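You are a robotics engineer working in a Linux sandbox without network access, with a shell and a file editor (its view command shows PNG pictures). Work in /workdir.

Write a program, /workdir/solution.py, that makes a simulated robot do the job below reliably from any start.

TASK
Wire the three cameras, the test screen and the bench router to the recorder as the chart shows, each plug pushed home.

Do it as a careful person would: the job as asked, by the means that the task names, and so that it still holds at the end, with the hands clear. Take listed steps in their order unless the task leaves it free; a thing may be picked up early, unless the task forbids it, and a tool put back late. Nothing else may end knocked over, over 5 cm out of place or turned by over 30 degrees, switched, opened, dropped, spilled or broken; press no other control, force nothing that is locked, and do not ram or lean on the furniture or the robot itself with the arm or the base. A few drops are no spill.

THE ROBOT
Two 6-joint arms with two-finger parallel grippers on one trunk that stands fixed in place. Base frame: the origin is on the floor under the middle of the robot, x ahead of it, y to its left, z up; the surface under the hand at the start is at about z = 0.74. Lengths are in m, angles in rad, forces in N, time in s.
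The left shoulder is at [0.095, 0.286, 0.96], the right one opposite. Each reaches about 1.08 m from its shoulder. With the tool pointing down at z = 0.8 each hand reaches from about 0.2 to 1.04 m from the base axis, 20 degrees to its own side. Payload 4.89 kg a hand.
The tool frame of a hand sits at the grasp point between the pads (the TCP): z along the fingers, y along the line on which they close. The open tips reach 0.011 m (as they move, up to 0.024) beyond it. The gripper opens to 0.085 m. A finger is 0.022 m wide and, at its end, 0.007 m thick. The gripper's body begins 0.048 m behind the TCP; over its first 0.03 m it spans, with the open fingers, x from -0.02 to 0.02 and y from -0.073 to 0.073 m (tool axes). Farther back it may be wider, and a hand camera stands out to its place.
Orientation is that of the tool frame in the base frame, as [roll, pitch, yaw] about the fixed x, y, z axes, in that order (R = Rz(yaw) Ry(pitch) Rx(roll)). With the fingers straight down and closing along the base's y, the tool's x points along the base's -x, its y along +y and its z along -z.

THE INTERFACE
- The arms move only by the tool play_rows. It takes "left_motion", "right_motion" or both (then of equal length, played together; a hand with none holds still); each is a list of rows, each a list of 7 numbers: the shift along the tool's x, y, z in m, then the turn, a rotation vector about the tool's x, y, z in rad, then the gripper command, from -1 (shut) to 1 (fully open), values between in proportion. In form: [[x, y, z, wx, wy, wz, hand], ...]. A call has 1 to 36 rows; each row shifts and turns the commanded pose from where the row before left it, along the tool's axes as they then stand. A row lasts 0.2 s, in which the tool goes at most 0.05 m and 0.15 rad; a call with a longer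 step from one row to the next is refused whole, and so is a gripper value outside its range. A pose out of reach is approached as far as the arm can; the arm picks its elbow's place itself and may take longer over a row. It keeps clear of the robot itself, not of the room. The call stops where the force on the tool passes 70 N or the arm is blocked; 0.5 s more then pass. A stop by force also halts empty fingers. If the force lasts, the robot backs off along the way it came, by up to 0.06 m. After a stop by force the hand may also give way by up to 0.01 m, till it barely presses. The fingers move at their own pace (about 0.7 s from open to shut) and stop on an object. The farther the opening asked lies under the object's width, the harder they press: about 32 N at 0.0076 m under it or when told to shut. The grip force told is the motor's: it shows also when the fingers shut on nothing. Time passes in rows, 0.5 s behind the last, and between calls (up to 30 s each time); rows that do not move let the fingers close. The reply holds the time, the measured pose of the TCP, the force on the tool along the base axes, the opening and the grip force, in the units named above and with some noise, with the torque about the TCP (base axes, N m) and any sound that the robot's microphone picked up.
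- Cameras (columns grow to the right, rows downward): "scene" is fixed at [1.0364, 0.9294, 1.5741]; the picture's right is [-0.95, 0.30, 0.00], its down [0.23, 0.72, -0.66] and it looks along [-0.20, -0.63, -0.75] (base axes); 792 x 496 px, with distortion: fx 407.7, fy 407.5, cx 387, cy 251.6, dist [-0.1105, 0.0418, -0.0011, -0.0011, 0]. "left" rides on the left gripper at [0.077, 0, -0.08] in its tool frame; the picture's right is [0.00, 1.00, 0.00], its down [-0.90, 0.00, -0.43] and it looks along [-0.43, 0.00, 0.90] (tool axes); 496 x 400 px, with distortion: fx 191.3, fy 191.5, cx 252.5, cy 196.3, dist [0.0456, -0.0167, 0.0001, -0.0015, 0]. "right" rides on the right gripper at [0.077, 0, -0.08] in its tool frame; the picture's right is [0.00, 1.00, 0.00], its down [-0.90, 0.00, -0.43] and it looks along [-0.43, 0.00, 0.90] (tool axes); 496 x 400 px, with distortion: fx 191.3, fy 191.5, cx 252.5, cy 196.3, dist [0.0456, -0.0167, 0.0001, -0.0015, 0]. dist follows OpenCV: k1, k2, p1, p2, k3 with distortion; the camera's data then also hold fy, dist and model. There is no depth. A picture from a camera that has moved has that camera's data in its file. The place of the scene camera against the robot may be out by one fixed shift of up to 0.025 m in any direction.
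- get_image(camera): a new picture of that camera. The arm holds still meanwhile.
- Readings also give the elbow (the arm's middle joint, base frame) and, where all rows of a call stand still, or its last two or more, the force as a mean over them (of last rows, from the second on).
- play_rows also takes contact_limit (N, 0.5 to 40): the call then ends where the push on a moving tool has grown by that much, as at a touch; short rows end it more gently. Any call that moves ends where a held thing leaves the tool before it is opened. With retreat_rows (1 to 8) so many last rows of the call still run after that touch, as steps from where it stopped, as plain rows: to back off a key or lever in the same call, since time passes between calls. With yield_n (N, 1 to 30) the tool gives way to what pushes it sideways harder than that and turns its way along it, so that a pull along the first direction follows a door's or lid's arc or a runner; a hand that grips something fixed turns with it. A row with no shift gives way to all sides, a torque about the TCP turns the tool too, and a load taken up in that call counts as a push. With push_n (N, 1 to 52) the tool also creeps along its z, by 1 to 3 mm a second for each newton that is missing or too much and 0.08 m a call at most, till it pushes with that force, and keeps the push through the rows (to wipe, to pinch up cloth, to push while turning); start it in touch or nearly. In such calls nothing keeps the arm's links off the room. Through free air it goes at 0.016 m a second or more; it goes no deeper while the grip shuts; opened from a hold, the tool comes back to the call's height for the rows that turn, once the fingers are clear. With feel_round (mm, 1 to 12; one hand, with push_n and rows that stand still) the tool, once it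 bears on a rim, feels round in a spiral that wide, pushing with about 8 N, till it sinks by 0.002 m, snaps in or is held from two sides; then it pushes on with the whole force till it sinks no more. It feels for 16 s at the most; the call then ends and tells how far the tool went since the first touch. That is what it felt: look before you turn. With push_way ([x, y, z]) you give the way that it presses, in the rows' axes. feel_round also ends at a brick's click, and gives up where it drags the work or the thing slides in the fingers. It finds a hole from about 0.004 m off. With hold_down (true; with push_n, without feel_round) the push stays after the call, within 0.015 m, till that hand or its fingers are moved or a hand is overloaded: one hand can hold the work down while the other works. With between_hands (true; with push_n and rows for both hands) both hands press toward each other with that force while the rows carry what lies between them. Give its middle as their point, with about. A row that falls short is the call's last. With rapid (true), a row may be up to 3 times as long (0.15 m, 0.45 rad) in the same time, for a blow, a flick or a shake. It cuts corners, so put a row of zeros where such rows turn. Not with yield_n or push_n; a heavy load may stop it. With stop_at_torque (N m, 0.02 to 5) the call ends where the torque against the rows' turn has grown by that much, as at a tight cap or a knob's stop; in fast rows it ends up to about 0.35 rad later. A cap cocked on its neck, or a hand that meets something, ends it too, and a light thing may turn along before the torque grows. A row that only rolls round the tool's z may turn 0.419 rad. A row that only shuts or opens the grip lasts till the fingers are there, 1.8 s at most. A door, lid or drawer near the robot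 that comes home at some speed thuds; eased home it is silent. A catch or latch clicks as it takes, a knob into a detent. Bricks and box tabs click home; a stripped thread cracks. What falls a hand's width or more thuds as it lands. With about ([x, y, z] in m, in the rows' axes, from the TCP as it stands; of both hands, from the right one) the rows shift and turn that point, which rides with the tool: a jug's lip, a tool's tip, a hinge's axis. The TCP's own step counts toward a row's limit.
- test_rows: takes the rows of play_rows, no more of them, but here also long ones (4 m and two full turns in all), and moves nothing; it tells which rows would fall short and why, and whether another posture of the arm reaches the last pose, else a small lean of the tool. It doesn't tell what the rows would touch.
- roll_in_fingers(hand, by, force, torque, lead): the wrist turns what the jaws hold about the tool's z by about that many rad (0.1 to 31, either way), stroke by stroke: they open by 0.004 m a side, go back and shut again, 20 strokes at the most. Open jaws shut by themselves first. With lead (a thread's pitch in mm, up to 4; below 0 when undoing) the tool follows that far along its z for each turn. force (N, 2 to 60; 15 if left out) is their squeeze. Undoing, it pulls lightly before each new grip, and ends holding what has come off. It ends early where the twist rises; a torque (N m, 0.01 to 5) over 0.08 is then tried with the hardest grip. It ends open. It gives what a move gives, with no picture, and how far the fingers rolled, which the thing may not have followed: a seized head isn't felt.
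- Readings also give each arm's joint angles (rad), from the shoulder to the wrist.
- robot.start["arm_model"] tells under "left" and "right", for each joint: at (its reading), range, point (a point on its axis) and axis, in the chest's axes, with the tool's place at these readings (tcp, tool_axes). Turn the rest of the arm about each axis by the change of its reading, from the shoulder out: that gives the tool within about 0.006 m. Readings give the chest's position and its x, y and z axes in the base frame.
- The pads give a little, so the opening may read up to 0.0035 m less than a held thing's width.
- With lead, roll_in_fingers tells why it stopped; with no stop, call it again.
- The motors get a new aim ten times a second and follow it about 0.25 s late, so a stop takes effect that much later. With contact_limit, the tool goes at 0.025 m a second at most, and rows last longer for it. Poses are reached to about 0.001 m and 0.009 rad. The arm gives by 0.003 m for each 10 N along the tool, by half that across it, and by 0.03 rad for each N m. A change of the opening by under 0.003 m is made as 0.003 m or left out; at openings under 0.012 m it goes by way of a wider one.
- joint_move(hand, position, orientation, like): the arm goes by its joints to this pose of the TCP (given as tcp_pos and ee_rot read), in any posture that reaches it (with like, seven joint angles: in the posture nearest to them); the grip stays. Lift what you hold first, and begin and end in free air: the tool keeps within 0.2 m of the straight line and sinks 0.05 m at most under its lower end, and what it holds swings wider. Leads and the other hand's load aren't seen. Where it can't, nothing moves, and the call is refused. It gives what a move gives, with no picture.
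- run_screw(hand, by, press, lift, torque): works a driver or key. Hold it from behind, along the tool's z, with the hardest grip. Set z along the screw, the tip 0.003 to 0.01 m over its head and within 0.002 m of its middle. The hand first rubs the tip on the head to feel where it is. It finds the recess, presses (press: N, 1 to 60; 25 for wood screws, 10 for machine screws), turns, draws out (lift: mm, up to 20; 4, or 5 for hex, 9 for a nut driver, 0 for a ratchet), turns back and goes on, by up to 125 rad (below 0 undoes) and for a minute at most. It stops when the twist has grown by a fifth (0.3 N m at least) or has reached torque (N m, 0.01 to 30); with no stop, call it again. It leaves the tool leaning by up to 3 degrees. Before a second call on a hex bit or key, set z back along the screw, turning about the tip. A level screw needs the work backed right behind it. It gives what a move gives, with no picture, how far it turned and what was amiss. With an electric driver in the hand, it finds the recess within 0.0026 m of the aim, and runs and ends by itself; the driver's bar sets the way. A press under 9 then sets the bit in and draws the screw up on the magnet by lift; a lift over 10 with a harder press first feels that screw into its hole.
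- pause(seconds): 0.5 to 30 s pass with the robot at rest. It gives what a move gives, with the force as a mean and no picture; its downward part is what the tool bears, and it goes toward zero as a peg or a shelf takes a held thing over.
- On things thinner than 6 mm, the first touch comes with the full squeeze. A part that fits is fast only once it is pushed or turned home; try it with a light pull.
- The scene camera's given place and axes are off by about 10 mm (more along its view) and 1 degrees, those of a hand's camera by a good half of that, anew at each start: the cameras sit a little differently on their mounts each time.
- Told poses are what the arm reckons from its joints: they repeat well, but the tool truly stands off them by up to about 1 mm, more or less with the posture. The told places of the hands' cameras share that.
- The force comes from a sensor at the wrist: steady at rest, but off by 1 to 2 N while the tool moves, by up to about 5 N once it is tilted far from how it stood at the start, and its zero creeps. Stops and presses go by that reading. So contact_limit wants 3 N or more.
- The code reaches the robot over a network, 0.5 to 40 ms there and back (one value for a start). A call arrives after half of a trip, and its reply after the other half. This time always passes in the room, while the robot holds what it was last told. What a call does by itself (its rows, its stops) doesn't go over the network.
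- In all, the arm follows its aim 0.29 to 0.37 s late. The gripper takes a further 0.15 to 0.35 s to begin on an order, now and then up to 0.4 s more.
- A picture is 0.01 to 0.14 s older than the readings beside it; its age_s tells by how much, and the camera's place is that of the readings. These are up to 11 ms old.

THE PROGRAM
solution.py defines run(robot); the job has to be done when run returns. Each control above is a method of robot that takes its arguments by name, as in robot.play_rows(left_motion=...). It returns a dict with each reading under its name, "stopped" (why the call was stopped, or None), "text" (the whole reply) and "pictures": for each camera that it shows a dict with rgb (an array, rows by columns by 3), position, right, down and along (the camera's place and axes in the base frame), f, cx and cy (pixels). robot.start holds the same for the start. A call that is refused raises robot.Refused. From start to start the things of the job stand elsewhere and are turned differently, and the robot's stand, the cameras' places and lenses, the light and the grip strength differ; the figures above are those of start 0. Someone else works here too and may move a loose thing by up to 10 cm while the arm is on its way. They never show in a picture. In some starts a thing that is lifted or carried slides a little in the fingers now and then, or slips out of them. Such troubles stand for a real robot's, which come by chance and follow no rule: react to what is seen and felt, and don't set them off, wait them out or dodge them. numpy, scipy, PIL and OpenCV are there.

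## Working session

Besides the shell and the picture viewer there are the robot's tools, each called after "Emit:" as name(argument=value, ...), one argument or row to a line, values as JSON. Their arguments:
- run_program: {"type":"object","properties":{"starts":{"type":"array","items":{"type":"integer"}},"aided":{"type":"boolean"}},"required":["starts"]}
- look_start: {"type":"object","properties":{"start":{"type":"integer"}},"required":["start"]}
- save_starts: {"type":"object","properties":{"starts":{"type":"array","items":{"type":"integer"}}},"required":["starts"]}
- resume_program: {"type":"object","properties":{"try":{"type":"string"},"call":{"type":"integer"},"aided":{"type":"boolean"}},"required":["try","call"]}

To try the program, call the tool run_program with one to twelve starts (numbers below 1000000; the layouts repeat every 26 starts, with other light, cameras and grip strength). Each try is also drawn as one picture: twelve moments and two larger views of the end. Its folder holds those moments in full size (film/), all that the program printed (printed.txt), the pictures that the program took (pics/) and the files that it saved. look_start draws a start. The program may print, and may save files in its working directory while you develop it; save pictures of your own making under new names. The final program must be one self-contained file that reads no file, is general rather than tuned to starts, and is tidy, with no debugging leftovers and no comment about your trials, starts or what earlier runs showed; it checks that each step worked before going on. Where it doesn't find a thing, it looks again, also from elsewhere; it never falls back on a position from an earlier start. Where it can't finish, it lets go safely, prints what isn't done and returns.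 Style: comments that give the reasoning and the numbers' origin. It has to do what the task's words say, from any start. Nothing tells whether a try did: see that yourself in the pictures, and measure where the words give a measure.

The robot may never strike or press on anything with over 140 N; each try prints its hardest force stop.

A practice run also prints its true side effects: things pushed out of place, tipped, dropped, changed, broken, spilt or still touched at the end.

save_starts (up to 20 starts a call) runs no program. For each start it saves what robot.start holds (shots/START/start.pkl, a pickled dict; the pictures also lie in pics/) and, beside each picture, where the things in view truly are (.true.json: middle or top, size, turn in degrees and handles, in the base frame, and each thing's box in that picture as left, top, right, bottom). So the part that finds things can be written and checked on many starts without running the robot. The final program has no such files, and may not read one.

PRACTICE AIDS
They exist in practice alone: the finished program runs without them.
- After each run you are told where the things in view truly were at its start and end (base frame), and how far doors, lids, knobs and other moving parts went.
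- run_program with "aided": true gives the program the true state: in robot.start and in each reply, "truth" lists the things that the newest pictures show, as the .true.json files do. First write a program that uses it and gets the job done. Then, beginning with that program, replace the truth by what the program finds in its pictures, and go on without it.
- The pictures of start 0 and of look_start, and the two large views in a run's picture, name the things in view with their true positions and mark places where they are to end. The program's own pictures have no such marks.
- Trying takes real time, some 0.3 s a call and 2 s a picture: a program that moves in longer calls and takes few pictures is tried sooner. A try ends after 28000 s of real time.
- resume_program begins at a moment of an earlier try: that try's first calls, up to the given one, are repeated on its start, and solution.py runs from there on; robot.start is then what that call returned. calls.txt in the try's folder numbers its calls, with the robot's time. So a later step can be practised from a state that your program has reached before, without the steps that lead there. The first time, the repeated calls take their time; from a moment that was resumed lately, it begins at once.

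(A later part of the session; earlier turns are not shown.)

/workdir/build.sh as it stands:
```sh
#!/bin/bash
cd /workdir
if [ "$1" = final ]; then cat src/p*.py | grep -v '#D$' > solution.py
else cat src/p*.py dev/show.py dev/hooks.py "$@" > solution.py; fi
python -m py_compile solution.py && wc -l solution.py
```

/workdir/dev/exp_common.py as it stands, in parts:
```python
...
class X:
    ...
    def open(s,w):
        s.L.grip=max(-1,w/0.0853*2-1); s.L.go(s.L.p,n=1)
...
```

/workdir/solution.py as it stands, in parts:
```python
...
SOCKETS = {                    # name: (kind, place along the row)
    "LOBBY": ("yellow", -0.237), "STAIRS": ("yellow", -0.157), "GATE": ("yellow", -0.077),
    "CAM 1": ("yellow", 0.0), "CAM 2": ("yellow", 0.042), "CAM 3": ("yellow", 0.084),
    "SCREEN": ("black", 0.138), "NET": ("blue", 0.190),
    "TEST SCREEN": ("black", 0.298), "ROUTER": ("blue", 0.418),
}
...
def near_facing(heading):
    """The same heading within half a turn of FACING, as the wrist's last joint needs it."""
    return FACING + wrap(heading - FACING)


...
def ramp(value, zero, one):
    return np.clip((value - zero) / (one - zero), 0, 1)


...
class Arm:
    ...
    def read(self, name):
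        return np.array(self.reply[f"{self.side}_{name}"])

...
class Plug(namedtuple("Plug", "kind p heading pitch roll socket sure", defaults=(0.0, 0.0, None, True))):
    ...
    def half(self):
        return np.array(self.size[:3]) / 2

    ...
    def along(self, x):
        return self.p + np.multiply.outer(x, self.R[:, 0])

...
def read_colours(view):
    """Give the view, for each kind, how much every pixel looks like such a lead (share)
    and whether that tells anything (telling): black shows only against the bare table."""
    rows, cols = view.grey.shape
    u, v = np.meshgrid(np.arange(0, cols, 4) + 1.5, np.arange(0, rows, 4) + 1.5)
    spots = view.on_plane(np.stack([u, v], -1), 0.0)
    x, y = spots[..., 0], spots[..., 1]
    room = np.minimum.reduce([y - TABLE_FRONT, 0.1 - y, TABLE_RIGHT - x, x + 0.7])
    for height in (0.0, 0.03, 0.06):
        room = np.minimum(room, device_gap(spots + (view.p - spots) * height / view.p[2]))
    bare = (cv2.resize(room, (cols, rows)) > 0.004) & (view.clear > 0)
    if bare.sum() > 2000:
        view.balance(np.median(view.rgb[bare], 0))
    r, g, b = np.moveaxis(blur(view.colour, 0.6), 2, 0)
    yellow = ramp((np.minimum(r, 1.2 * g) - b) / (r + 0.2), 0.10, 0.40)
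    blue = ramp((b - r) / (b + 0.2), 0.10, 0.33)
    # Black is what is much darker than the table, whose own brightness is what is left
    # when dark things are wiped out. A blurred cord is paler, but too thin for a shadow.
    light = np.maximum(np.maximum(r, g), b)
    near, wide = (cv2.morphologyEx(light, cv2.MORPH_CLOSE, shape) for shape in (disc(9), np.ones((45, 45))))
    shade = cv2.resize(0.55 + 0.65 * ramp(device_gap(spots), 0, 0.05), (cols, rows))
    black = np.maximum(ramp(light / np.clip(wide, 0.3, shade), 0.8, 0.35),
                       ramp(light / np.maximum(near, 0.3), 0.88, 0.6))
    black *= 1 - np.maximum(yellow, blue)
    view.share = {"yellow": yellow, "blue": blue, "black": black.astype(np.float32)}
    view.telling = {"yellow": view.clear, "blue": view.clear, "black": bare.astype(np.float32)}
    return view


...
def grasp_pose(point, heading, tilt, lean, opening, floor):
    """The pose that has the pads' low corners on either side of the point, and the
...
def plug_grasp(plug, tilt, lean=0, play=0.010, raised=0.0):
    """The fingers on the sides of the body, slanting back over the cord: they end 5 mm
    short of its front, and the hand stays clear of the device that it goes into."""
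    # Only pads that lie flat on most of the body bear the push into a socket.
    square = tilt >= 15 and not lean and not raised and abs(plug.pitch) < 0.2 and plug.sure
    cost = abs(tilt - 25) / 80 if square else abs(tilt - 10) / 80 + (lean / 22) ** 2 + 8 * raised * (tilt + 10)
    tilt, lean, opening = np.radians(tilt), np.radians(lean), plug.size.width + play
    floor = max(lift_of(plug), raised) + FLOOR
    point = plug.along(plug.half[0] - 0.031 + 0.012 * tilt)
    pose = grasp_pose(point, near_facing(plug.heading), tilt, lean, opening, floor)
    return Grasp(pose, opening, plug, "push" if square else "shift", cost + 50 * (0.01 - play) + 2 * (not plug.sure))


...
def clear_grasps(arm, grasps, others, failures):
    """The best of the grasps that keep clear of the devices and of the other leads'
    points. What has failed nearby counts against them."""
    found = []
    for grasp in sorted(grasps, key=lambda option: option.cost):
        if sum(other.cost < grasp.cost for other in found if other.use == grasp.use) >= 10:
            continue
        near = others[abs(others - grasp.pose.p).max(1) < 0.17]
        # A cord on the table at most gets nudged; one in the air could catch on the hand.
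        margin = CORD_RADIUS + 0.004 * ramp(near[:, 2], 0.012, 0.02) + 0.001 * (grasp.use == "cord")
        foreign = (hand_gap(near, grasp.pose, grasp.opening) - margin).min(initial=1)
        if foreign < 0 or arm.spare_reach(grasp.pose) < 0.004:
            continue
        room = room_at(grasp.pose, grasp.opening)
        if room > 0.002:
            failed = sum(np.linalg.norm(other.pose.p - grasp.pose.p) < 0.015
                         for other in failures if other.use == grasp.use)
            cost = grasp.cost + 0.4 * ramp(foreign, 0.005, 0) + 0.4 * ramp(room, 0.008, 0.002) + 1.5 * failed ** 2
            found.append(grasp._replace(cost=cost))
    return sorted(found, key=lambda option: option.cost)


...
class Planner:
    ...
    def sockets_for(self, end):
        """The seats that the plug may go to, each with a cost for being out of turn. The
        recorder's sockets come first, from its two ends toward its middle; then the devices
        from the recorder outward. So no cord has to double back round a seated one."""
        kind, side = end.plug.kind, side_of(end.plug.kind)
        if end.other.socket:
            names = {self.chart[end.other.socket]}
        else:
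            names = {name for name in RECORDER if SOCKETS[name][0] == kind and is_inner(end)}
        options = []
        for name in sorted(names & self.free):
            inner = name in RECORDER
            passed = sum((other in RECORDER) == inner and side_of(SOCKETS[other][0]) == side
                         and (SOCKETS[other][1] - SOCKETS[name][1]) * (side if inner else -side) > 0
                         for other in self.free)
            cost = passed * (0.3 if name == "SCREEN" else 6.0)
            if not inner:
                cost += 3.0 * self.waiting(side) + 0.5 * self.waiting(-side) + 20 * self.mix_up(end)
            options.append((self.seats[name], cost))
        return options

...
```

```bash
cd /workdir; sed -n 1240,1610p solution.py
```

```text
TOUCH = 4.0                    # N; on a short straight way it wanders by 2 N
BEARING = 15.0                 # N; well over a nose's friction in its hole
HARDEST_PUSH = 48.0            # N; plugs take 45 N at the most
ON_RIM = 0.0065                # a plug that stops farther from home has not found its hole
MOST_MOVES = 45                # ten plugs, and ample room for clearing and second tries

# Places of the hand's camera: x, y, z, heading and tilt in degrees. The lookouts are in
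# the base frame, over the table, for when the first pictures do not show the bench.
LOOKOUTS = [(0.65, 0.35, 0.50, 0, 25), (0.60, 0.0, 0.50, 0, 25), (0.60, 0.60, 0.50, 30, 25)]
CHART_VIEWS = [(-0.08, -0.09, 0.24, 90, 68), (-0.05, -0.02, 0.33, 90, 62), (-0.14, -0.03, 0.32, 90, 62),
               (0.08, -0.06, 0.31, 105, 62)]
# The survey sees all of the strip from above and from the front, which gives heights.
SURVEY = [(-0.15, -0.10, 0.25, 170, 25), (-0.05, -0.13, 0.26, 90, 0), (0.21, -0.13, 0.26, 90, 0),
          (0.47, -0.13, 0.26, 90, 0), (0.50, -0.29, 0.20, 90, 22), (0.27, -0.29, 0.20, 90, 22),
          (0.03, -0.29, 0.20, 90, 22), (-0.22, -0.29, 0.20, 110, 25)]
# Straight down the devices' fronts, even a black plug at a black front shows on the table.
OVERHEAD = [(-0.08, -0.03, 0.25, 170, 20), (0.07, -0.025, 0.24, 175, 5), (0.22, -0.025, 0.24, 175, 5),
            (0.24, -0.025, 0.25, 5, 5), (0.39, -0.025, 0.25, 5, 5)]
# Close views with the hand turned many ways tell the camera's seat from the sockets' places.
CALIBRATION = [(-0.12, -0.17, 0.11, 90, 42), (-0.05, -0.17, 0.12, 50, 35), (0.12, -0.15, 0.12, 90, 30),
               (0.10, -0.12, 0.19, 15, 10), (0.35, -0.17, 0.11, 90, 40), (0.33, -0.12, 0.19, 165, 10),
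               (0.10, -0.17, 0.12, 135, 35)]


class Job:
    """The left arm does the work: it alone reaches all of the sockets."""

    def __init__(self, robot):
        self.robot = robot
        self.arm = Arm(robot, "left")
        self.mount = np.zeros(6)
        self.seats, self.chart = {}, {}          # by socket: a plug at home; the other end's socket
        self.seated, self.proud = set(), set()   # sockets with a plug; those where it is not home
        self.mended = Counter()                  # by socket: how often its plug was taken out again
        self.misses = []                         # how far to the right of the aim plugs went in
        self.roll = 1.0                          # the lean with which a plug was last rolled over

    # Looking

    def snap(self, camera="left"):
        picture = self.robot.get_image(camera=camera)["pictures"][camera]
        return View(picture, self.arm, self.mount, camera == "left")

    def look_from(self, x, y, z, heading, tilt):
        """A picture from this place of the camera, or from as near to it as the arm gets."""
        pose = Pose(np.array([x, y, z]), np.radians(heading), np.radians(tilt))
        self.arm.move(self.arm.within_reach(pose.moved(-pose.R @ CAMERA_ON_HAND)), settle=2)
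        return self.snap()

    def find_bench(self):
        """Place the bench frame to a few millimetres: by the leads, then by the sockets."""
        arm = self.arm
        base = arm.axes, arm.origin
        views = [View(picture, arm, on_hand=False) for picture in self.robot.start["pictures"].values()]
        for lookout in [None] + LOOKOUTS:
            if lookout:
                arm.set_frame(*base)
                views = [self.look_from(*lookout), self.snap("scene")]
            strip = find_strip(views)
            if not strip:
                continue
            middle, heading = strip
            heading += np.pi * (np.cross(level(heading), arm.shoulder - middle)[2] > 0)
            arm.set_frame(turned("Z", heading), arm.origin + middle)
            for x in (-0.08, 0.05, -0.2):
                row = find_row(self.look_from(x, -0.10, 0.30, 90, 25))
                if row:
                    arm.set_frame(arm.axes @ turned("Z", row[1]), arm.origin + arm.axes @ row[0])
                    return
        raise GiveUp("the row of sockets was not found")

    def read_chart(self):
        """The chart lists the cameras as they stand, from the left. Its screen and network
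        lines need no reading: each of those plugs fits just one socket of the recorder."""
        table = np.zeros((3, 3))
        for place in CHART_VIEWS:
            seen = chart_digits(self.look_from(*place))
            table += seen * (seen.max(1, keepdims=True) > 0.6)
            (second, _), (first, order) = sorted((table[range(3), order].sum(), order)
                                                 for order in itertools.permutations(range(3)))[-2:]
            if first - second > 0.45:
                break
        if first - second < 0.15:
            raise GiveUp("the chart could not be read")
        pairs = [(camera, RECORDER[k]) for camera, k in zip(("LOBBY", "STAIRS", "GATE"), order)]
        pairs += [("TEST SCREEN", "SCREEN"), ("ROUTER", "NET")]
        self.chart = dict(pairs + [pair[::-1] for pair in pairs])

    def measure_sockets(self):
        """Find every socket to a millimetre, and set the bench frame by them."""
        arm = self.arm
        views = [self.look_from(*place) for place in SURVEY + CALIBRATION]
        places = np.array([x for _, x in SOCKETS.values()])
        sockets = np.outer(places, level(0)) + SOCKET_HEIGHT * UP
        self.mount, sockets, counts = adjust(views, arm, self.mount, sockets, 0.016)
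        views += [self.look_from(x + 0.02, -0.17, 0.12, 90, 35) for x in places[counts < 2]]
        self.mount, sockets, counts = adjust(views, arm, self.mount, sockets, 0.004)
        if (counts >= 2).sum() < 7:
            raise GiveUp("the sockets could not be made out")
        slope = np.polyfit(places, sockets, 1)[0]
        turn = turned("Z", np.arctan2(slope[1], slope[0]))
        origin = sockets.mean(0) - turn @ [places.mean(), 0, SOCKET_HEIGHT]
        arm.set_frame(arm.axes @ turn, arm.origin + arm.axes @ origin)
        for (name, (kind, _)), mouth in zip(SOCKETS.items(), (sockets - origin) @ turn):
            self.seats[name] = Plug(kind, mouth - KINDS[kind].length / 2 * INWARD, FACING, socket=name)
        arm.opening = 0.02
        arm.move(arm.pose.at_height(CLEAR_HEIGHT))

    def survey(self):
        """The leads as they lie now. While a loose one is missing or unclear, it looks
        from overhead as well, and then all over again from a little aside."""
        views, aside = [], np.array([0.04, -0.02, 0.01, 0, 0])
        for places, fresh in ((SURVEY, True), (OVERHEAD, False), (SURVEY + aside, True)):
            views = ([] if fresh else views) + [read_colours(self.look_from(*place)) for place in places]
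            space = Space(views)
            self.seated = {name for name in self.seated if space.occupancy(self.seats[name]) > 0.55}
            self.proud &= self.seated
            leads = [lead for kind in KINDS for lead in find_leads(
                space, views, kind, [self.seats[name] for name in sorted(self.seated) if SOCKETS[name][0] == kind])]
            if len(leads) == len(SOCKETS) // 2 and all(end.doubt < (35 if fresh else 60) for end in loose_ends(leads)):
                break
        return leads

    def inspect(self):
        """Note the seated plugs that stand out farther than a plug at home does."""
        views = [read_colours(self.look_from(*place)) for place in OVERHEAD + SURVEY[3::-1]]
        for name in self.seated:
            plug, quality = fit_plug(self.seats[name], views)
            if quality > 0.5 and self.seats[name].p[1] - plug.p[1] > 0.0035:    # the fit errs by up to 2.5 mm
                self.proud.add(name)

    # Handling

    def aim(self, move):
        """Hover over the grasp and look closely. Returns the grasp, corrected by what
        shows there, or None if the lead is no longer where the survey saw it."""
        arm, grasp, lead = self.arm, move.grasp, move.lead
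        x, y, _ = grasp.pose.backed(-0.02).p
        views = [read_colours(self.look_from(x, min(y - 0.07, -0.15), 0.175, 90, 10))]
        hover = grasp.pose.backed(0.06)
        arm.opening = grasp.opening
        arm.move(arm.pose.at_height(CLEAR_HEIGHT), arm.within_reach(hover.at_height(CLEAR_HEIGHT)))
        if not arm.move(hover, guard=SNAG, settle=2):
            return None
        views.append(read_colours(self.snap()))
        line = np.vstack([lead.plug.along(np.linspace(-0.01, 0.01, 5)), lead.cord])
        line = line[np.linalg.norm(line - grasp.pose.p, axis=1) < 0.05]
        if colour_along(views[-1], lead.plug.kind, line) < 0.5:
            return None
        if grasp.use == "cord" or lead.plug.socket:
            return grasp
        plug, quality = fit_plug(grasp.plug, views)
        # Farther off than this, the fingers would no longer clear the neighbours.
        if quality < 0.3 or np.linalg.norm((plug.p - grasp.plug.p)[:2]) > 0.006:
            return None
        if abs(plug.pitch) < 0.06 and lift_of(plug) < 0.0006:        # flat, within the fit's error
            plug = plug._replace(p=np.array([*plug.p[:2], plug.half[2]]), pitch=0.0)
        height = grasp.pose.p[2] + lift_of(plug) - lift_of(grasp.plug)
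        return grasp._replace(pose=carried(grasp.pose, grasp.plug, plug).at_height(height), plug=plug)

    def take(self, grasp):
        """Go down and take hold. Returns the grasp as it came out, or None if the fingers
        met something on their way or have something else between them."""
        arm = self.arm
        arm.move(grasp.pose.backed(0.02), guard=TOUCH, settle=1)
        arm.move(grasp.pose, guard=TOUCH, settle=1)
        if np.linalg.norm(arm.measured().p - grasp.pose.p) > (0.003 if grasp.use == "cord" else 0.005):
            return None
        arm.grip(0.0)
        pose, plug = arm.measured(), grasp.plug
        if grasp.use == "cord":
            return grasp._replace(pose=pose) if EMPTY < arm.width < 0.008 else None
        if not plug.size.height - 0.002 < arm.width < np.hypot(plug.size.width, plug.size.height):
            return None
        # The fingers have centred the plug between them and turned it their way.
        across = pose.R[:, 1]
        plug = plug._replace(p=plug.p - ((plug.p - pose.p) @ across) * across, heading=pose.heading)
        return grasp._replace(pose=pose, plug=plug)

    def let_go(self, height=CLEAR_HEIGHT):
        """Open a little, so as not to brush the neighbours, and draw the hand away."""
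        arm = self.arm
        if not arm.opening:
            arm.grip(max(arm.width + 0.008, 0.013))
        arm.move(arm.measured().backed(0.05), guard=SNAG)
        arm.move(arm.within_reach(arm.pose.at_height(max(arm.pose.p[2], height))), guard=SNAG)

    def carry(self, pose, turned_by=1.0):
        """Take what the hand holds to over this pose, having turned it by that share of
        the way; False if it snagged or fell."""
        arm = self.arm
        start = arm.measured().backed(0.025)
        lifted, over = start.at_height(CARRY_HEIGHT), pose.at_height(CARRY_HEIGHT)
        lifted = lifted.moved(np.clip(over.p - lifted.p, -0.02, 0.02))
        lifted.p[1] = min(lifted.p[1], -0.06)                # room to turn before the devices
        midway = over._replace(p=lifted.toward(over, turned_by).p)
        path = [start, arm.within_reach(lifted), arm.within_reach(midway), over]
        return arm.move(*path, guard=SNAG) and arm.holding

    def lower(self, pose):
        """Let what the hand holds down to the height of this pose."""
        if self.arm.holding:
            self.arm.move(self.arm.pose.at_height(pose.p[2] + 0.001), guard=TOUCH)

    def roll_over(self, on_side):
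        """Put down the held plug, which lay on an edge or on its narrow side, rolled on by a
        radian. On its side, it was rolled the wrong way or its cord has twisted it back."""
        self.roll *= -1 if on_side else 1
        pose = Pose(np.array([min(self.arm.pose.p[0], 0.45), -0.12, 0.04]), FACING, 0.1, self.roll)
        self.carry(pose)
        self.lower(pose)

    def press(self, home, free, hardest, give=GIVE / 2):
        """Push the plug in by 2 mm steps, giving way to the socket's sides, till it bears
        after its click or is stuck. home is the hand's y with the plug at home, free the
        force reading in free air. Returns how far short of home it is."""
        arm = self.arm
        for _ in range(24):
            clicked = arm.clicked
            aside = np.clip((arm.force - free) * [1, 0, 1], -4, 4) * give
            arm.move(arm.pose.moved(0.002 * INWARD + aside), pressing=True)
            short = home - arm.measured().p[1]
            limit = BEARING if clicked or short > ON_RIM else hardest
            if free[1] - arm.force[1] > limit or short < -0.006 or arm.width < EMPTY:
                break
        arm.move(arm.measured(), pressing=True)              # ease off, lest the arm spring forward
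        return short

    def insert(self, home, seat):
        """Push the held plug home. Returns how far short it is: 0 once it has clicked."""
        arm = self.arm
        # The push tips a plug's nose down, which jams it, so it starts 2 degrees up.
        home = home.tilted(np.radians(2), seat.tip)
        front = home.moved([np.median(self.misses or 0), -0.019, 0])     # the longest nose is 13 mm
        if not arm.move(front.moved(-0.01 * INWARD), front, guard=SNAG, settle=1):
            return np.inf
        arm.move(front, settle=2)
        free, arm.clicked, depth = arm.force, False, home.p[1]
        # A plug slides in the fingers once the push is about as hard as their grip.
        hardest = 0.8 * arm.read("grasp_force")
        short = self.press(depth, free, hardest)
        if not arm.clicked and short > ON_RIM and arm.holding:
            arm.feel(INWARD)
            short = self.press(depth, free, hardest)
        # If it sticks part way in, it may sit askew in the fingers: rock it, ending level.
        for angle in np.radians([6, -12, 4]):
            if not arm.clicked and abs(short) < ON_RIM and arm.holding:
                rocked = arm.pose.tilted(angle, seat.along(seat.half[0]))
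                depth += rocked.p[1] - arm.pose.p[1]
                arm.move(rocked, turn=0.04)
                short = self.press(depth, free, hardest)
        if arm.clicked:
            self.misses.append(arm.pose.p[0] - home.p[0])
        return 0.0 if arm.clicked else max(abs(short), 0.001)

    def shove(self, seat):
        """Take a plug that is part way in by its sleeve, where the fingers can slide only as
        far as its shoulders, and push harder. True if it clicks."""
        arm = self.arm
        arm.grip(seat.size.width + 0.008)
        pose = arm.measured()
        shoulder = np.array([pose.p[0], *seat.along(-seat.half[0] - 0.003)[1:]])
        home = pose._replace(p=shoulder - pose.R @ [-FINGER_HALF, 0, FINGER_END])
        arm.move(home.moved(-(ON_RIM - 0.001) * INWARD), step=0.01, settle=2)
        free, arm.clicked = arm.force, False
        arm.grip(0.0)
        self.press(home.p[1], free, HARDEST_PUSH, give=0.0)  # pushed from behind, it would buckle
        arm.grip(max(arm.width + 0.008, 0.013))
        return arm.clicked

    def draw_back(self):
        """Draw the held plug straight out of, or away from, its socket."""
        self.arm.move(self.arm.measured().moved(-0.03 * INWARD), step=0.002)

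    def plug_in(self, move, home):
        """Bring the held plug to its socket and push it home; True if it is."""
        arm, seat = self.arm, move.goal
        # Turning early lets the slack of a closing loop bulge away from the devices.
        if not self.carry(home.moved(-0.04 * INWARD), 0.4 if move.lead.other.socket else 1.0):
            return False
        self.seated.add(seat.socket)                         # unless the next survey finds it empty
        short = self.insert(home, seat)
        if short == 0 or short < ON_RIM and arm.holding and self.shove(seat):
            return True
        self.proud.add(seat.socket)
        if arm.holding:
            self.draw_back()
        return False

    def make(self, move):
        """Make a move, up to letting go; False if the plug did not get to its goal."""
        arm, plug, goal = self.arm, move.lead.plug, move.goal
        grasp = self.aim(move)
        grasp = grasp and self.take(grasp)
        if not grasp:
            return False
        if goal.socket and abs(arm.width - plug.size.width) > 0.0012:    # thrice the reading's step
            self.roll_over(on_side=arm.width < plug.size.width)
            return False
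        if plug.socket:
            self.proud.add(plug.socket)                      # till a survey shows that it is out
            self.draw_back()
        there = carried(grasp.pose, grasp.plug, goal)
        if goal.socket and self.plug_in(move, there):
            return True
        done = not goal.socket and self.carry(there)
        if not done and not plug.socket and arm.holding:     # put it back where it lay
            there = grasp.pose
            self.carry(there)
        self.lower(there)
        return done

    def mend(self, leads):
        """A move that takes a plug out of a wrong socket, or out of one where it is not home,
        for a fresh try; None if there is no such plug with tries left."""
        for lead in leads:
            for end in (lead, lead.reversed()):
                plug = end.plug
                wrong = (plug.socket and plug.socket not in RECORDER and end.other.socket in RECORDER
                         and self.chart[plug.socket] != end.other.socket
                         and end.margin > CLEAR_MARGIN and end.doubt < 30)
                if (wrong or plug.socket in self.proud) and self.mended[plug.socket] < 4:
                    # Every other try reaches lower, for a plug that hangs by its nose.
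                    there = plug._replace(p=plug.p - self.mended[plug.socket] % 2 * np.array([0, 0.005, 0.01]))
                    grasps = [plug_grasp(there, tilt, 0, play) for tilt in TILTS[1:] for play in (0.010, 0.006)]
                    points = lead_points([other for other in leads if other is not lead])
                    aside = Plug(plug.kind, np.array([plug.p[0] - 0.03, -0.11, plug.half[2]]), 0.8 * np.pi)
                    for grasp in clear_grasps(self.arm, grasps, points, []):
                        self.mended[plug.socket] += 1
                        return Move(end, aside, grasp, 0.0)
        return None

    def wire(self):
        """Survey, make the best move, and survey again, till all is seen to be in."""
        failures, shifted, idle = [], [], 0
        for count in range(MOST_MOVES):
            leads = self.survey()
            move = self.mend(leads)
            if not move and len(self.seated) == len(SOCKETS):
                self.inspect()
                move = self.mend(leads)
                if not move:
                    return
            move = move or Planner(self.arm, leads, self.seats, self.chart).best_move(failures, shifted)
            idle = 0 if move else idle + 1
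            if idle > 2:
                raise GiveUp("no way was found to get hold of what is left")
            if move:
                if self.make(move):
                    shifted = [] if move.goal.socket else shifted + [move.goal]
                else:
                    failures.append(move.grasp)
                self.let_go()
        raise GiveUp("too many moves were needed")


def run(robot):
    job = Job(robot)
    try:
        Arm(robot, "right").move(Pose(np.array([0.33, -0.50, 0.38]), 0.0))     # out of the way
        job.find_bench()
        job.read_chart()
        job.measure_sockets()
        job.wire()
    except (GiveUp, robot.Refused) as reason:
        print(f"Stopped: {reason}.")
    job.let_go(height=0.32)                      # about as high as the hands began
    missing = [name for name in SOCKETS if name not in job.seated - job.proud]
    print(f"Not done: no plug is home in {', '.join(missing)}." if missing else "All ten plugs are home.")
```

```bash
cd /workdir; python - <<'E'
import glob
rep = [
("    black = np.maximum(ramp(light / np.clip(wide, 0.3, shade), 0.8, 0.35), ramp(light / np.maximum(near, 0.3), 0.88, 0.6))\n",
 "    black = np.maximum(ramp(light / np.clip(wide, 0.3, shade), 0.8, 0.35),\n                       ramp(light / np.maximum(near, 0.3), 0.88, 0.6))\n"),
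("    pose = grasp_pose(plug.along(plug.half[0] - 0.031 + 0.012 * tilt), near_facing(plug.heading), tilt, lean, opening, floor)\n",
 "    point = plug.along(plug.half[0] - 0.031 + 0.012 * tilt)\n    pose = grasp_pose(point, near_facing(plug.heading), tilt, lean, opening, floor)\n"),
("            failed = sum(np.linalg.norm(other.pose.p - grasp.pose.p) < 0.015 for other in failures if other.use == grasp.use)\n",
 "            failed = sum(np.linalg.norm(other.pose.p - grasp.pose.p) < 0.015\n                         for other in failures if other.use == grasp.use)\n"),
("                         and (SOCKETS[other][1] - SOCKETS[name][1]) * (side if inner else -side) > 0 for other in self.free)\n",
 "                         and (SOCKETS[other][1] - SOCKETS[name][1]) * (side if inner else -side) > 0\n                         for other in self.free)\n"),
]
for a,b in rep:
    n=0
    for f in glob.glob('src/p*.py'):
        s=open(f).read()
        if a in s:
            open(f,'w').write(s.replace(a,b)); n+=1
    print(n)
E
./build.sh final; awk 'length>120' solution.py; grep -nE "TEST\[|TEST\.|log\(|mark\(|keep\(|#D|robot\.job|open\(|truth" solution.py
python - <<'E'
import ast,collections
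src=open('/workdir/solution.py').read()
t=ast.parse(src)
defs=[]
for n in ast.walk(t):
    if isinstance(n,(ast.FunctionDef,ast.ClassDef)): defs.append(n.name)
for n in t.body:
    if isinstance(n,ast.Assign):
        for x in ast.walk(n.targets[0]):
            if isinstance(x,ast.Name): defs.append(x.id)
    if isinstance(n,(ast.Import,ast.ImportFrom)):
        defs+= [a.asname or a.name for a in n.names]
use=collections.Counter()
for n in ast.walk(t):
    if isinstance(n,ast.Name) and isinstance(n.ctx,ast.Load): use[n.id]+=1
    if isinstance(n,ast.Attribute): use[n.attr]+=1
print('unused:',[d for d in defs if not use[d]])
# unused locals
for f in ast.walk(t):
    if isinstance(f,ast.FunctionDef):
        st={x.id for x in ast.walk(f) if isinstance(x,ast.Name) and isinstance(x.ctx,ast.Store)}|{a.arg for a in f.args.args}
        ld={x.id for x in ast.walk(f) if isinstance(x,ast.Name) and isinstance(x.ctx,ast.Load)}
        u=st-ld-{'_','self'}
        if u: print(f.name,u)
E
ls runs | tail -20
```

```text
1
1
1
1
1613 solution.py
unused: ['run', '__init__', '__init__', '__init__', '__init__', '__init__']
wire {'count'}
019_start1027
019_start1035
019_start1038
019_start1040
020_start1038
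021_start1038
022_start2002
022_start2003
022_start2007
022_start2010
022_start2016
022_start2018
022_start2021
022_start2026
023_start2998
023_start3001
023_start3004
023_start3012
023_start3014
023_start3024
```

```bash
cd /workdir; grep -n "count" src/p7_job.py; python - <<'E'
for n in range(4004,4030): print(n, n%26, end=' | ')
E
```

```text
102:        self.mount, sockets, counts = adjust(views, arm, self.mount, sockets, 0.016)
103:        views += [self.look_from(x + 0.02, -0.17, 0.12, 90, 35) for x in places[counts < 2]]
104:        self.mount, sockets, counts = adjust(views, arm, self.mount, sockets, 0.004)
105:        if (counts >= 2).sum() < 7:
113:        log('mount', self.mount, 'origin', arm.origin, 'counts', counts) #D
357:        for count in range(MOST_MOVES):
370:                log('MOVE', count, show(move.lead.plug), '->', show(move.goal), round(move.cost, 2), move.grasp.use, np.degrees(move.grasp.pose[1:]).round(), round(move.grasp.cost, 2)); keep('move', move=move) #D
4004 0 | 4005 1 | 4006 2 | 4007 3 | 4008 4 | 4009 5 | 4010 6 | 4011 7 | 4012 8 | 4013 9 | 4014 10 | 4015 11 | 4016 12 | 4017 13 | 4018 14 | 4019 15 | 4020 16 | 4021 17 | 4022 18 | 4023 19 | 4024 20 | 4025 21 | 4026 22 | 4027 23 | 4028 24 | 4029 25 | 
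```

```bash
cd /workdir; sed -i 's/for count in range(MOST_MOVES)/for _ in range(MOST_MOVES)/; s/log(.MOVE., count,/log("MOVE", _,/' src/p7_job.py; ./build.sh final; cp solution.py /tmp/final_024.py; rm -rf /tmp/src_024; cp -r src /tmp/src_024; md5sum solution.py
```

```text
1613 solution.py
b10e006f35ced885b473c4d0e88c6048  solution.py
```

Emit:
run_program(
  starts=[4006,4007,4008,4010,4011,4013,4014,4016],
  aided=false,
)

```text
start 4006: the program ran to its end; ended at 1098 s after 597 calls; force stops 0; side effects: none; picture: runs/024_start4006/film.png
truly, at the start (base frame, m): yellow video lead middle [0.682, 0.555, 0.743]; yellow video plug middle [0.827, 0.692, 0.746], turned -47.0 degrees; yellow video plug middle [0.536, 0.418, 0.746], turned 133.0 degrees; yellow video lead middle [0.853, 0.493, 0.743]; yellow video plug middle [1.005, 0.623, 0.746], turned -49.0 degrees; yellow video plug middle [0.701, 0.363, 0.746], turned 131.0 degrees; yellow video lead middle [0.706, 0.424, 0.743]; yellow video plug middle [0.841, 0.571, 0.746], turned -42.0 degrees; yellow video plug middle [0.571, 0.277, 0.746], turned 138.0 degrees; black screen lead middle [0.471, 0.212, 0.743]; black screen plug middle [0.601, 0.364, 0.746], turned -41.0 degrees; black screen plug middle [0.341, 0.061, 0.746], turned 139.0 degrees; blue network lead middle [0.443, 0.288, 0.743]; blue network plug middle [0.592, 0.424, 0.746], turned -48.0 degrees; blue network plug middle [0.293, 0.151, 0.746], turned 132.0 degrees; caddy leaflet middle [0.758, -0.128, 0.873], turned 45.0 degrees
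truly, at the end (base frame, m): yellow video lead middle [0.791, 0.535, 0.769]; yellow video plug middle [0.943, 0.577, 0.78], turned -135.0 degrees; yellow video plug middle [0.746, 0.38, 0.78], turned -135.0 degrees; yellow video lead middle [0.744, 0.5, 0.759]; yellow video plug middle [0.886, 0.52, 0.78], turned -133.0 degrees; yellow video plug middle [0.717, 0.35, 0.78], turned -135.0 degrees; yellow video lead middle [0.74, 0.521, 0.759]; yellow video plug middle [0.83, 0.464, 0.78], turned -135.0 degrees; yellow video plug middle [0.776, 0.409, 0.78], turned -135.0 degrees; black screen lead middle [0.558, 0.333, 0.76]; black screen plug middle [0.678, 0.312, 0.78], turned -135.0 degrees; black screen plug middle [0.565, 0.199, 0.78], turned -135.0 degrees; blue network lead middle [0.502, 0.263, 0.764]; blue network plug middle [0.643, 0.273, 0.78], turned -135.0 degrees; blue network plug middle [0.482, 0.111, 0.78], turned -135.0 degrees; wiring chart middle [1.057, 0.309, 0.873], turned -141.0 degrees
All ten plugs are home.

start 4007: the program ran to its end; ended at 1152 s after 603 calls; force stops 0; side effects: none; picture: runs/024_start4007/film.png
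truly, at the start (base frame, m): yellow video lead middle [0.912, 0.602, 0.744]; yellow video plug middle [1.074, 0.713, 0.746], turned -64.0 degrees; yellow video plug middle [0.753, 0.485, 0.747], turned 123.0 degrees; yellow video lead middle [0.835, 0.541, 0.744]; yellow video plug middle [1.001, 0.65, 0.747], turned -60.0 degrees; yellow video plug middle [0.672, 0.426, 0.746], turned 123.0 degrees; yellow video lead middle [0.705, 0.295, 0.743]; yellow video plug middle [0.848, 0.434, 0.746], turned -46.0 degrees; yellow video plug middle [0.561, 0.157, 0.746], turned 134.0 degrees; black screen lead middle [0.521, 0.204, 0.743]; black screen plug middle [0.642, 0.362, 0.746], turned -38.0 degrees; black screen plug middle [0.399, 0.046, 0.746], turned 142.0 degrees; blue network lead middle [0.436, 0.223, 0.743]; blue network plug middle [0.582, 0.364, 0.746], turned -46.0 degrees; blue network plug middle [0.291, 0.082, 0.746], turned 134.0 degrees; caddy leaflet middle [0.793, -0.164, 0.873], turned 45.0 degrees
truly, at the end (base frame, m): yellow video lead middle [0.787, 0.49, 0.759]; yellow video plug middle [0.866, 0.428, 0.78], turned -136.0 degrees; yellow video plug middle [0.811, 0.374, 0.78], turned -135.0 degrees; yellow video lead middle [0.779, 0.466, 0.763]; yellow video plug middle [0.922, 0.485, 0.78], turned -135.0 degrees; yellow video plug middle [0.752, 0.314, 0.78], turned -135.0 degrees; yellow video lead middle [0.827, 0.499, 0.767]; yellow video plug middle [0.979, 0.541, 0.78], turned -135.0 degrees; yellow video plug middle [0.782, 0.344, 0.78], turned -135.0 degrees; black screen lead middle [0.594, 0.297, 0.759]; black screen plug middle [0.714, 0.276, 0.779], turned -135.0 degrees; black screen plug middle [0.601, 0.163, 0.78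], turned -135.0 degrees; blue network lead middle [0.538, 0.227, 0.763]; blue network plug middle [0.679, 0.237, 0.78], turned -135.0 degrees; blue network plug middle [0.518, 0.076, 0.779], turned -135.0 degrees; sample lamp middle [1.298, 0.598, 0.888], turned -135.0 degrees
All ten plugs are home.

start 4008: the program ran to its end; ended at 1360 s after 693 calls; force stops 0; side effects: none; picture: runs/024_start4008/film.png
truly, at the start (base frame, m): yellow video lead middle [0.795, 0.477, 0.743]; yellow video plug middle [0.916, 0.636, 0.746], turned -37.0 degrees; yellow video plug middle [0.674, 0.317, 0.746], turned 141.0 degrees; yellow video lead middle [0.885, 0.489, 0.744]; yellow video plug middle [1.055, 0.592, 0.746], turned -58.0 degrees; yellow video plug middle [0.703, 0.418, 0.747], turned 98.0 degrees; yellow video lead middle [0.729, 0.286, 0.743]; yellow video plug middle [0.871, 0.426, 0.746], turned -44.0 degrees; yellow video plug middle [0.585, 0.149, 0.746], turned 134.0 degrees; black screen lead middle [0.629, 0.167, 0.745]; black screen plug middle [0.768, 0.308, 0.746], turned -47.0 degrees; black screen plug middle [0.485, 0.032, 0.746], turned 130.0 degrees; blue network lead middle [0.504, 0.212, 0.743]; blue network plug middle [0.642, 0.36, 0.746], turned -43.0 degrees; blue network plug middle [0.366, 0.063, 0.746], turned 137.0 degrees; caddy leaflet middle [0.828, -0.199, 0.873], turned 45.0 degrees
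truly, at the end (base frame, m): yellow video lead middle [0.861, 0.464, 0.763]; yellow video plug middle [1.014, 0.506, 0.78], turned -135.0 degrees; yellow video plug middle [0.817, 0.309, 0.779], turned -136.0 degrees; yellow video lead middle [0.837, 0.458, 0.762]; yellow video plug middle [0.901, 0.393, 0.78], turned -135.0 degrees; yellow video plug middle [0.847, 0.338, 0.78], turned -135.0 degrees; yellow video lead middle [0.815, 0.429, 0.759]; yellow video plug middle [0.958, 0.449, 0.78], turned -134.0 degrees; yellow video plug middle [0.788, 0.279, 0.78], turned -135.0 degrees; black screen lead middle [0.629, 0.262, 0.76]; black screen plug middle [0.749, 0.241, 0.78], turned -135.0 degrees; black screen plug middle [0.636, 0.128, 0.78], turned -135.0 degrees; blue network lead middle [0.573, 0.192, 0.763]; blue network plug middle [0.714, 0.202, 0.78], turned -134.0 degrees; blue network plug middle [0.553, 0.041, 0.779], turned -135.0 degrees; sample lamp middle [1.333, 0.562, 0.888], turned -135.0 degrees
All ten plugs are home.

start 4010: the program ran to its end; ended at 1340 s after 691 calls; force stops 0; side effects: none; picture: runs/024_start4010/film.png
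truly, at the start (base frame, m): yellow video lead middle [0.93, 0.48, 0.745]; yellow video plug middle [1.011, 0.663, 0.746], turned -25.0 degrees; yellow video plug middle [0.855, 0.295, 0.747], turned 161.0 degrees; yellow video lead middle [0.872, 0.475, 0.743]; yellow video plug middle [1.03, 0.594, 0.746], turned -50.0 degrees; yellow video plug middle [0.716, 0.351, 0.746], turned 128.0 degrees; yellow video lead middle [0.833, 0.304, 0.743]; yellow video plug middle [0.987, 0.432, 0.746], turned -50.0 degrees; yellow video plug middle [0.68, 0.176, 0.746], turned 130.0 degrees; black screen lead middle [0.598, 0.118, 0.743]; black screen plug middle [0.737, 0.261, 0.746], turned -44.0 degrees; black screen plug middle [0.458, -0.024, 0.746], turned 136.0 degrees; blue network lead middle [0.511, 0.153, 0.743]; blue network plug middle [0.652, 0.298, 0.746], turned -44.0 degrees; blue network plug middle [0.369, 0.008, 0.746], turned 136.0 degrees; caddy leaflet middle [0.864, -0.234, 0.873], turned 45.0 degrees
truly, at the end (base frame, m): yellow video lead middle [0.898, 0.428, 0.767]; yellow video plug middle [1.05, 0.471, 0.78], turned -135.0 degrees; yellow video plug middle [0.853, 0.273, 0.78], turned -135.0 degrees; yellow video lead middle [0.849, 0.395, 0.765]; yellow video plug middle [0.993, 0.414, 0.78], turned -135.0 degrees; yellow video plug middle [0.823, 0.244, 0.78], turned -135.0 degrees; yellow video lead middle [0.854, 0.418, 0.759]; yellow video plug middle [0.937, 0.357, 0.78], turned -135.0 degrees; yellow video plug middle [0.882, 0.303, 0.78], turned -135.0 degrees; black screen lead middle [0.665, 0.227, 0.759]; black screen plug middle [0.785, 0.206, 0.779], turned -135.0 degrees; black screen plug middle [0.671, 0.092, 0.78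], turned -135.0 degrees; blue network lead middle [0.609, 0.157, 0.763]; blue network plug middle [0.75, 0.167, 0.78], turned -135.0 degrees; blue network plug middle [0.589, 0.006, 0.78], turned -135.0 degrees; wiring chart middle [1.148, 0.191, 0.873], turned -141.0 degrees
All ten plugs are home.

start 4011: the program ran to its end; ended at 1054 s after 565 calls; force stops 0; side effects: none; picture: runs/024_start4011/film.png
truly, at the start (base frame, m): yellow video lead middle [0.847, 0.604, 0.743]; yellow video plug middle [0.983, 0.75, 0.746], turned -43.0 degrees; yellow video plug middle [0.711, 0.458, 0.746], turned 137.0 degrees; yellow video lead middle [0.898, 0.58, 0.743]; yellow video plug middle [1.041, 0.719, 0.746], turned -46.0 degrees; yellow video plug middle [0.755, 0.441, 0.746], turned 134.0 degrees; yellow video lead middle [0.77, 0.383, 0.743]; yellow video plug middle [0.897, 0.537, 0.746], turned -40.0 degrees; yellow video plug middle [0.642, 0.229, 0.746], turned 140.0 degrees; black screen lead middle [0.521, 0.161, 0.743]; black screen plug middle [0.63, 0.328, 0.746], turned -33.0 degrees; black screen plug middle [0.413, -0.007, 0.746], turned 147.0 degrees; blue network lead middle [0.463, 0.233, 0.743]; blue network plug middle [0.598, 0.385, 0.746], turned -41.0 degrees; blue network plug middle [0.329, 0.081, 0.746], turned 139.0 degrees
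truly, at the end (base frame, m): yellow video lead middle [0.828, 0.498, 0.765]; yellow video plug middle [0.979, 0.541, 0.78], turned -135.0 degrees; yellow video plug middle [0.782, 0.344, 0.78], turned -135.0 degrees; yellow video lead middle [0.774, 0.485, 0.76]; yellow video plug middle [0.866, 0.428, 0.779], turned -135.0 degrees; yellow video lead middle [0.781, 0.465, 0.758]; yellow video plug middle [0.922, 0.485, 0.78], turned -135.0 degrees; yellow video plug middle [0.752, 0.314, 0.78], turned -135.0 degrees; black screen lead middle [0.594, 0.297, 0.76]; black screen plug middle [0.714, 0.276, 0.78], turned -135.0 degrees; black screen plug middle [0.601, 0.163, 0.78], turned -135.0 degrees; blue network lead middle [0.538, 0.227, 0.764]; blue network plug middle [0.679, 0.237, 0.78], turned -135.0 degrees; blue network plug middle [0.518, 0.076, 0.78], turned -135.0 degrees; sample lamp middle [1.298, 0.598, 0.888], turned -135.0 degrees; wiring chart middle [1.118, 0.259, 0.873], turned -147.0 degrees
All ten plugs are home.

start 4013: the program ran to its end; ended at 1085 s after 574 calls; force stops 0; side effects: none; picture: runs/024_start4013/film.png
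truly, at the start (base frame, m): yellow video lead middle [0.854, 0.633, 0.743]; yellow video plug middle [1.0, 0.769, 0.746], turned -47.0 degrees; yellow video plug middle [0.708, 0.496, 0.746], turned 133.0 degrees; yellow video lead middle [0.864, 0.493, 0.743]; yellow video plug middle [0.983, 0.653, 0.746], turned -37.0 degrees; yellow video plug middle [0.745, 0.332, 0.746], turned 143.0 degrees; yellow video lead middle [0.719, 0.351, 0.743]; yellow video plug middle [0.851, 0.502, 0.746], turned -41.0 degrees; yellow video plug middle [0.587, 0.201, 0.746], turned 139.0 degrees; black screen lead middle [0.545, 0.227, 0.743]; black screen plug middle [0.698, 0.356, 0.746], turned -50.0 degrees; black screen plug middle [0.393, 0.098, 0.746], turned 130.0 degrees; blue network lead middle [0.504, 0.278, 0.743]; blue network plug middle [0.654, 0.413, 0.746], turned -48.0 degrees; blue network plug middle [0.353, 0.142, 0.746], turned 132.0 degrees
truly, at the end (base frame, m): yellow video lead middle [0.815, 0.5, 0.759]; yellow video plug middle [0.958, 0.52, 0.78], turned -135.0 degrees; yellow video plug middle [0.787, 0.35, 0.78], turned -135.0 degrees; yellow video lead middle [0.865, 0.533, 0.762]; yellow video plug middle [1.014, 0.577, 0.78], turned -135.0 degrees; yellow video plug middle [0.817, 0.38, 0.78], turned -135.0 degrees; yellow video lead middle [0.806, 0.519, 0.761]; yellow video plug middle [0.901, 0.464, 0.78], turned -135.0 degrees; yellow video plug middle [0.847, 0.409, 0.78], turned -135.0 degrees; black screen lead middle [0.63, 0.333, 0.76]; black screen plug middle [0.749, 0.312, 0.78], turned -135.0 degrees; black screen plug middle [0.636, 0.199, 0.78], turned -135.0 degrees; blue network lead middle [0.573, 0.263, 0.763];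 blue network plug middle [0.714, 0.273, 0.78], turned -134.0 degrees; blue network plug middle [0.553, 0.112, 0.78], turned -136.0 degrees; wiring chart middle [1.102, 0.29, 0.873], turned -133.0 degrees
All ten plugs are home.

start 4014: the program ran to its end; ended at 1361 s after 685 calls; force stops 0; side effects: none; picture: runs/024_start4014/film.png
truly, at the start (base frame, m): yellow video lead middle [0.82, 0.53, 0.743]; yellow video plug middle [0.97, 0.662, 0.746], turned -49.0 degrees; yellow video plug middle [0.67, 0.398, 0.746], turned 131.0 degrees; yellow video lead middle [0.887, 0.547, 0.743]; yellow video plug middle [1.035, 0.681, 0.746], turned -48.0 degrees; yellow video plug middle [0.739, 0.413, 0.746], turned 132.0 degrees; yellow video lead middle [0.816, 0.352, 0.748]; yellow video plug middle [0.948, 0.501, 0.746], turned -41.0 degrees; yellow video plug middle [0.696, 0.192, 0.749], turned 150.0 degrees; black screen lead middle [0.536, 0.185, 0.743]; black screen plug middle [0.683, 0.319, 0.746], turned -48.0 degrees; black screen plug middle [0.388, 0.051, 0.746], turned 132.0 degrees; blue network lead middle [0.59, 0.136, 0.743]; blue network plug middle [0.748, 0.264, 0.746], turned -52.0 degrees; blue network plug middle [0.433, 0.008, 0.746], turned 129.0 degrees; caddy leaflet middle [0.828, -0.199, 0.873], turned 45.0 degrees
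truly, at the end (base frame, m): yellow video lead middle [0.815, 0.429, 0.759]; yellow video plug middle [0.958, 0.449, 0.78], turned -135.0 degrees; yellow video plug middle [0.788, 0.279, 0.78], turned -135.0 degrees; yellow video lead middle [0.807, 0.448, 0.761]; yellow video plug middle [0.901, 0.393, 0.78], turned -135.0 degrees; yellow video plug middle [0.847, 0.338, 0.78], turned -135.0 degrees; yellow video lead middle [0.864, 0.462, 0.762]; yellow video plug middle [1.014, 0.506, 0.78], turned -134.0 degrees; yellow video plug middle [0.817, 0.309, 0.78], turned -135.0 degrees; black screen lead middle [0.629, 0.262, 0.76]; black screen plug middle [0.749, 0.241, 0.78], turned -135.0 degrees; black screen plug middle [0.636, 0.128, 0.78], turned -135.0 degrees; blue network lead middle [0.574, 0.191, 0.759]; blue network plug middle [0.714, 0.202, 0.78], turned -134.0 degrees; blue network plug middle [0.553, 0.041, 0.78], turned -135.0 degrees; sample lamp middle [1.333, 0.562, 0.888], turned -135.0 degrees
All ten plugs are home.

start 4016: the program ran to its end; ended at 1126 s after 593 calls; force stops 0; side effects: none; picture: runs/024_start4016/film.png
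truly, at the start (base frame, m): yellow video lead middle [0.852, 0.563, 0.743]; yellow video plug middle [0.997, 0.7, 0.746], turned -46.0 degrees; yellow video plug middle [0.707, 0.425, 0.746], turned 134.0 degrees; yellow video lead middle [0.84, 0.449, 0.744]; yellow video plug middle [0.994, 0.575, 0.746], turned -52.0 degrees; yellow video plug middle [0.692, 0.315, 0.747], turned 138.0 degrees; yellow video lead middle [0.742, 0.331, 0.744]; yellow video plug middle [0.889, 0.446, 0.747], turned -72.0 degrees; yellow video plug middle [0.618, 0.179, 0.746], turned 138.0 degrees; black screen lead middle [0.519, 0.177, 0.743]; black screen plug middle [0.654, 0.324, 0.746], turned -42.0 degrees; black screen plug middle [0.385, 0.029, 0.746], turned 138.0 degrees; blue network lead middle [0.467, 0.201, 0.743]; blue network plug middle [0.614, 0.34, 0.746], turned -46.0 degrees; blue network plug middle [0.321, 0.061, 0.746], turned 134.0 degrees; caddy leaflet middle [0.828, -0.199, 0.873], turned 45.0 degrees
truly, at the end (base frame, m): yellow video lead middle [0.814, 0.431, 0.766]; yellow video plug middle [0.958, 0.449, 0.78], turned -135.0 degrees; yellow video plug middle [0.788, 0.279, 0.78], turned -135.0 degrees; yellow video lead middle [0.81, 0.449, 0.759]; yellow video plug middle [0.901, 0.393, 0.78], turned -135.0 degrees; yellow video plug middle [0.847, 0.338, 0.779], turned -135.0 degrees; yellow video lead middle [0.864, 0.463, 0.765]; yellow video plug middle [1.014, 0.506, 0.78], turned -135.0 degrees; yellow video plug middle [0.817, 0.309, 0.78], turned -135.0 degrees; black screen lead middle [0.63, 0.263, 0.759]; black screen plug middle [0.749, 0.241, 0.779], turned -135.0 degrees; black screen plug middle [0.636, 0.128, 0.779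], turned -135.0 degrees; blue network lead middle [0.573, 0.192, 0.763]; blue network plug middle [0.714, 0.202, 0.78], turned -134.0 degrees; blue network plug middle [0.553, 0.041, 0.78], turned -135.0 degrees; sample lamp middle [1.333, 0.562, 0.888], turned -135.0 degrees
All ten plugs are home.
```

```bash
cd /workdir; ls runs/024_start4011; ls runs/024_start4011/pics | tail -8; head -c 1500 runs/024_start4011/calls.txt; echo; for d in runs/024_*; do echo $d $(grep -ci snap $d/calls.txt) $(grep -ci thud $d/calls.txt) $(grep -ciE "left the|leaves|slip" $d/calls.txt); done
```

```text
calls.txt
film
film.png
pics
printed.txt
solution.py
608_left.json
608_left.png
610_left.json
610_left.png
612_left.json
612_left.png
614_left.json
614_left.png
1 3.9 s play_rows
2 7.7 s play_rows
3 7.7 s get_image
4 10.0 s play_rows
5 10.0 s get_image
6 11.8 s play_rows
7 11.8 s get_image
8 15.1 s play_rows
9 15.2 s get_image
10 18.4 s play_rows
11 18.4 s get_image
12 20.9 s play_rows
13 20.9 s get_image
14 23.4 s play_rows
15 23.4 s get_image
16 25.3 s play_rows
17 25.3 s get_image
18 27.6 s play_rows
19 27.6 s get_image
20 29.9 s play_rows
21 29.9 s get_image
22 32.6 s play_rows
23 32.6 s get_image
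24 34.7 s play_rows
25 34.7 s get_image
26 37.0 s play_rows
27 37.0 s get_image
28 39.3 s play_rows
29 39.3 s get_image
30 42.4 s play_rows
31 42.4 s get_image
32 45.7 s play_rows
33 45.7 s get_image
34 49.0 s play_rows
35 49.0 s get_image
36 51.3 s play_rows
37 51.3 s get_image
38 53.5 s play_rows
39 56.1 s play_rows
40 56.1 s get_image
41 59.5 s play_rows
42 59.5 s get_image
43 62.0 s play_rows
44 62.0 s get_image
45 64.6 s play_rows
46 64.6 s get_image
47 66.5 s play_rows
48 66.6 s get_image
49 68.9 s play_rows
50 68.9 s get_image
51 71.3 s play_rows
52 71.3 s get_image
53 74.0 s play_rows
54 74.0 s get_image
55 91.2 s play_rows
56 91.2 s get_image
57 94.8 s play_rows
58 98.7 s play_rows
59 98.7 s get_image
60 101.2 s play_rows
61 102.9 s play_rows
62 104.1 s play_rows
63 110.2 s play_rows
64 112.7 s play_rows
65 113.9 s play_rows
66 114.8 s play_rows
67 115.6 s play_rows
68 116.5 s play_rows
69 117.3 s play_rows
70 118.2 s play_rows
71 119.0 s play_rows
72 119.9 s play_rows
73 120.7 s play_rows
74 121.6 s play_rows
75 122.4 s play_r
runs/024_start4006 0 0 0
runs/024_start4007 0 0 0
runs/024_start4008 0 0 0
runs/024_start4010 0 0 0
runs/024_start4011 0 0 0
runs/024_start4013 0 0 0
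runs/024_start4014 0 0 0
runs/024_start4016 0 0 0
```

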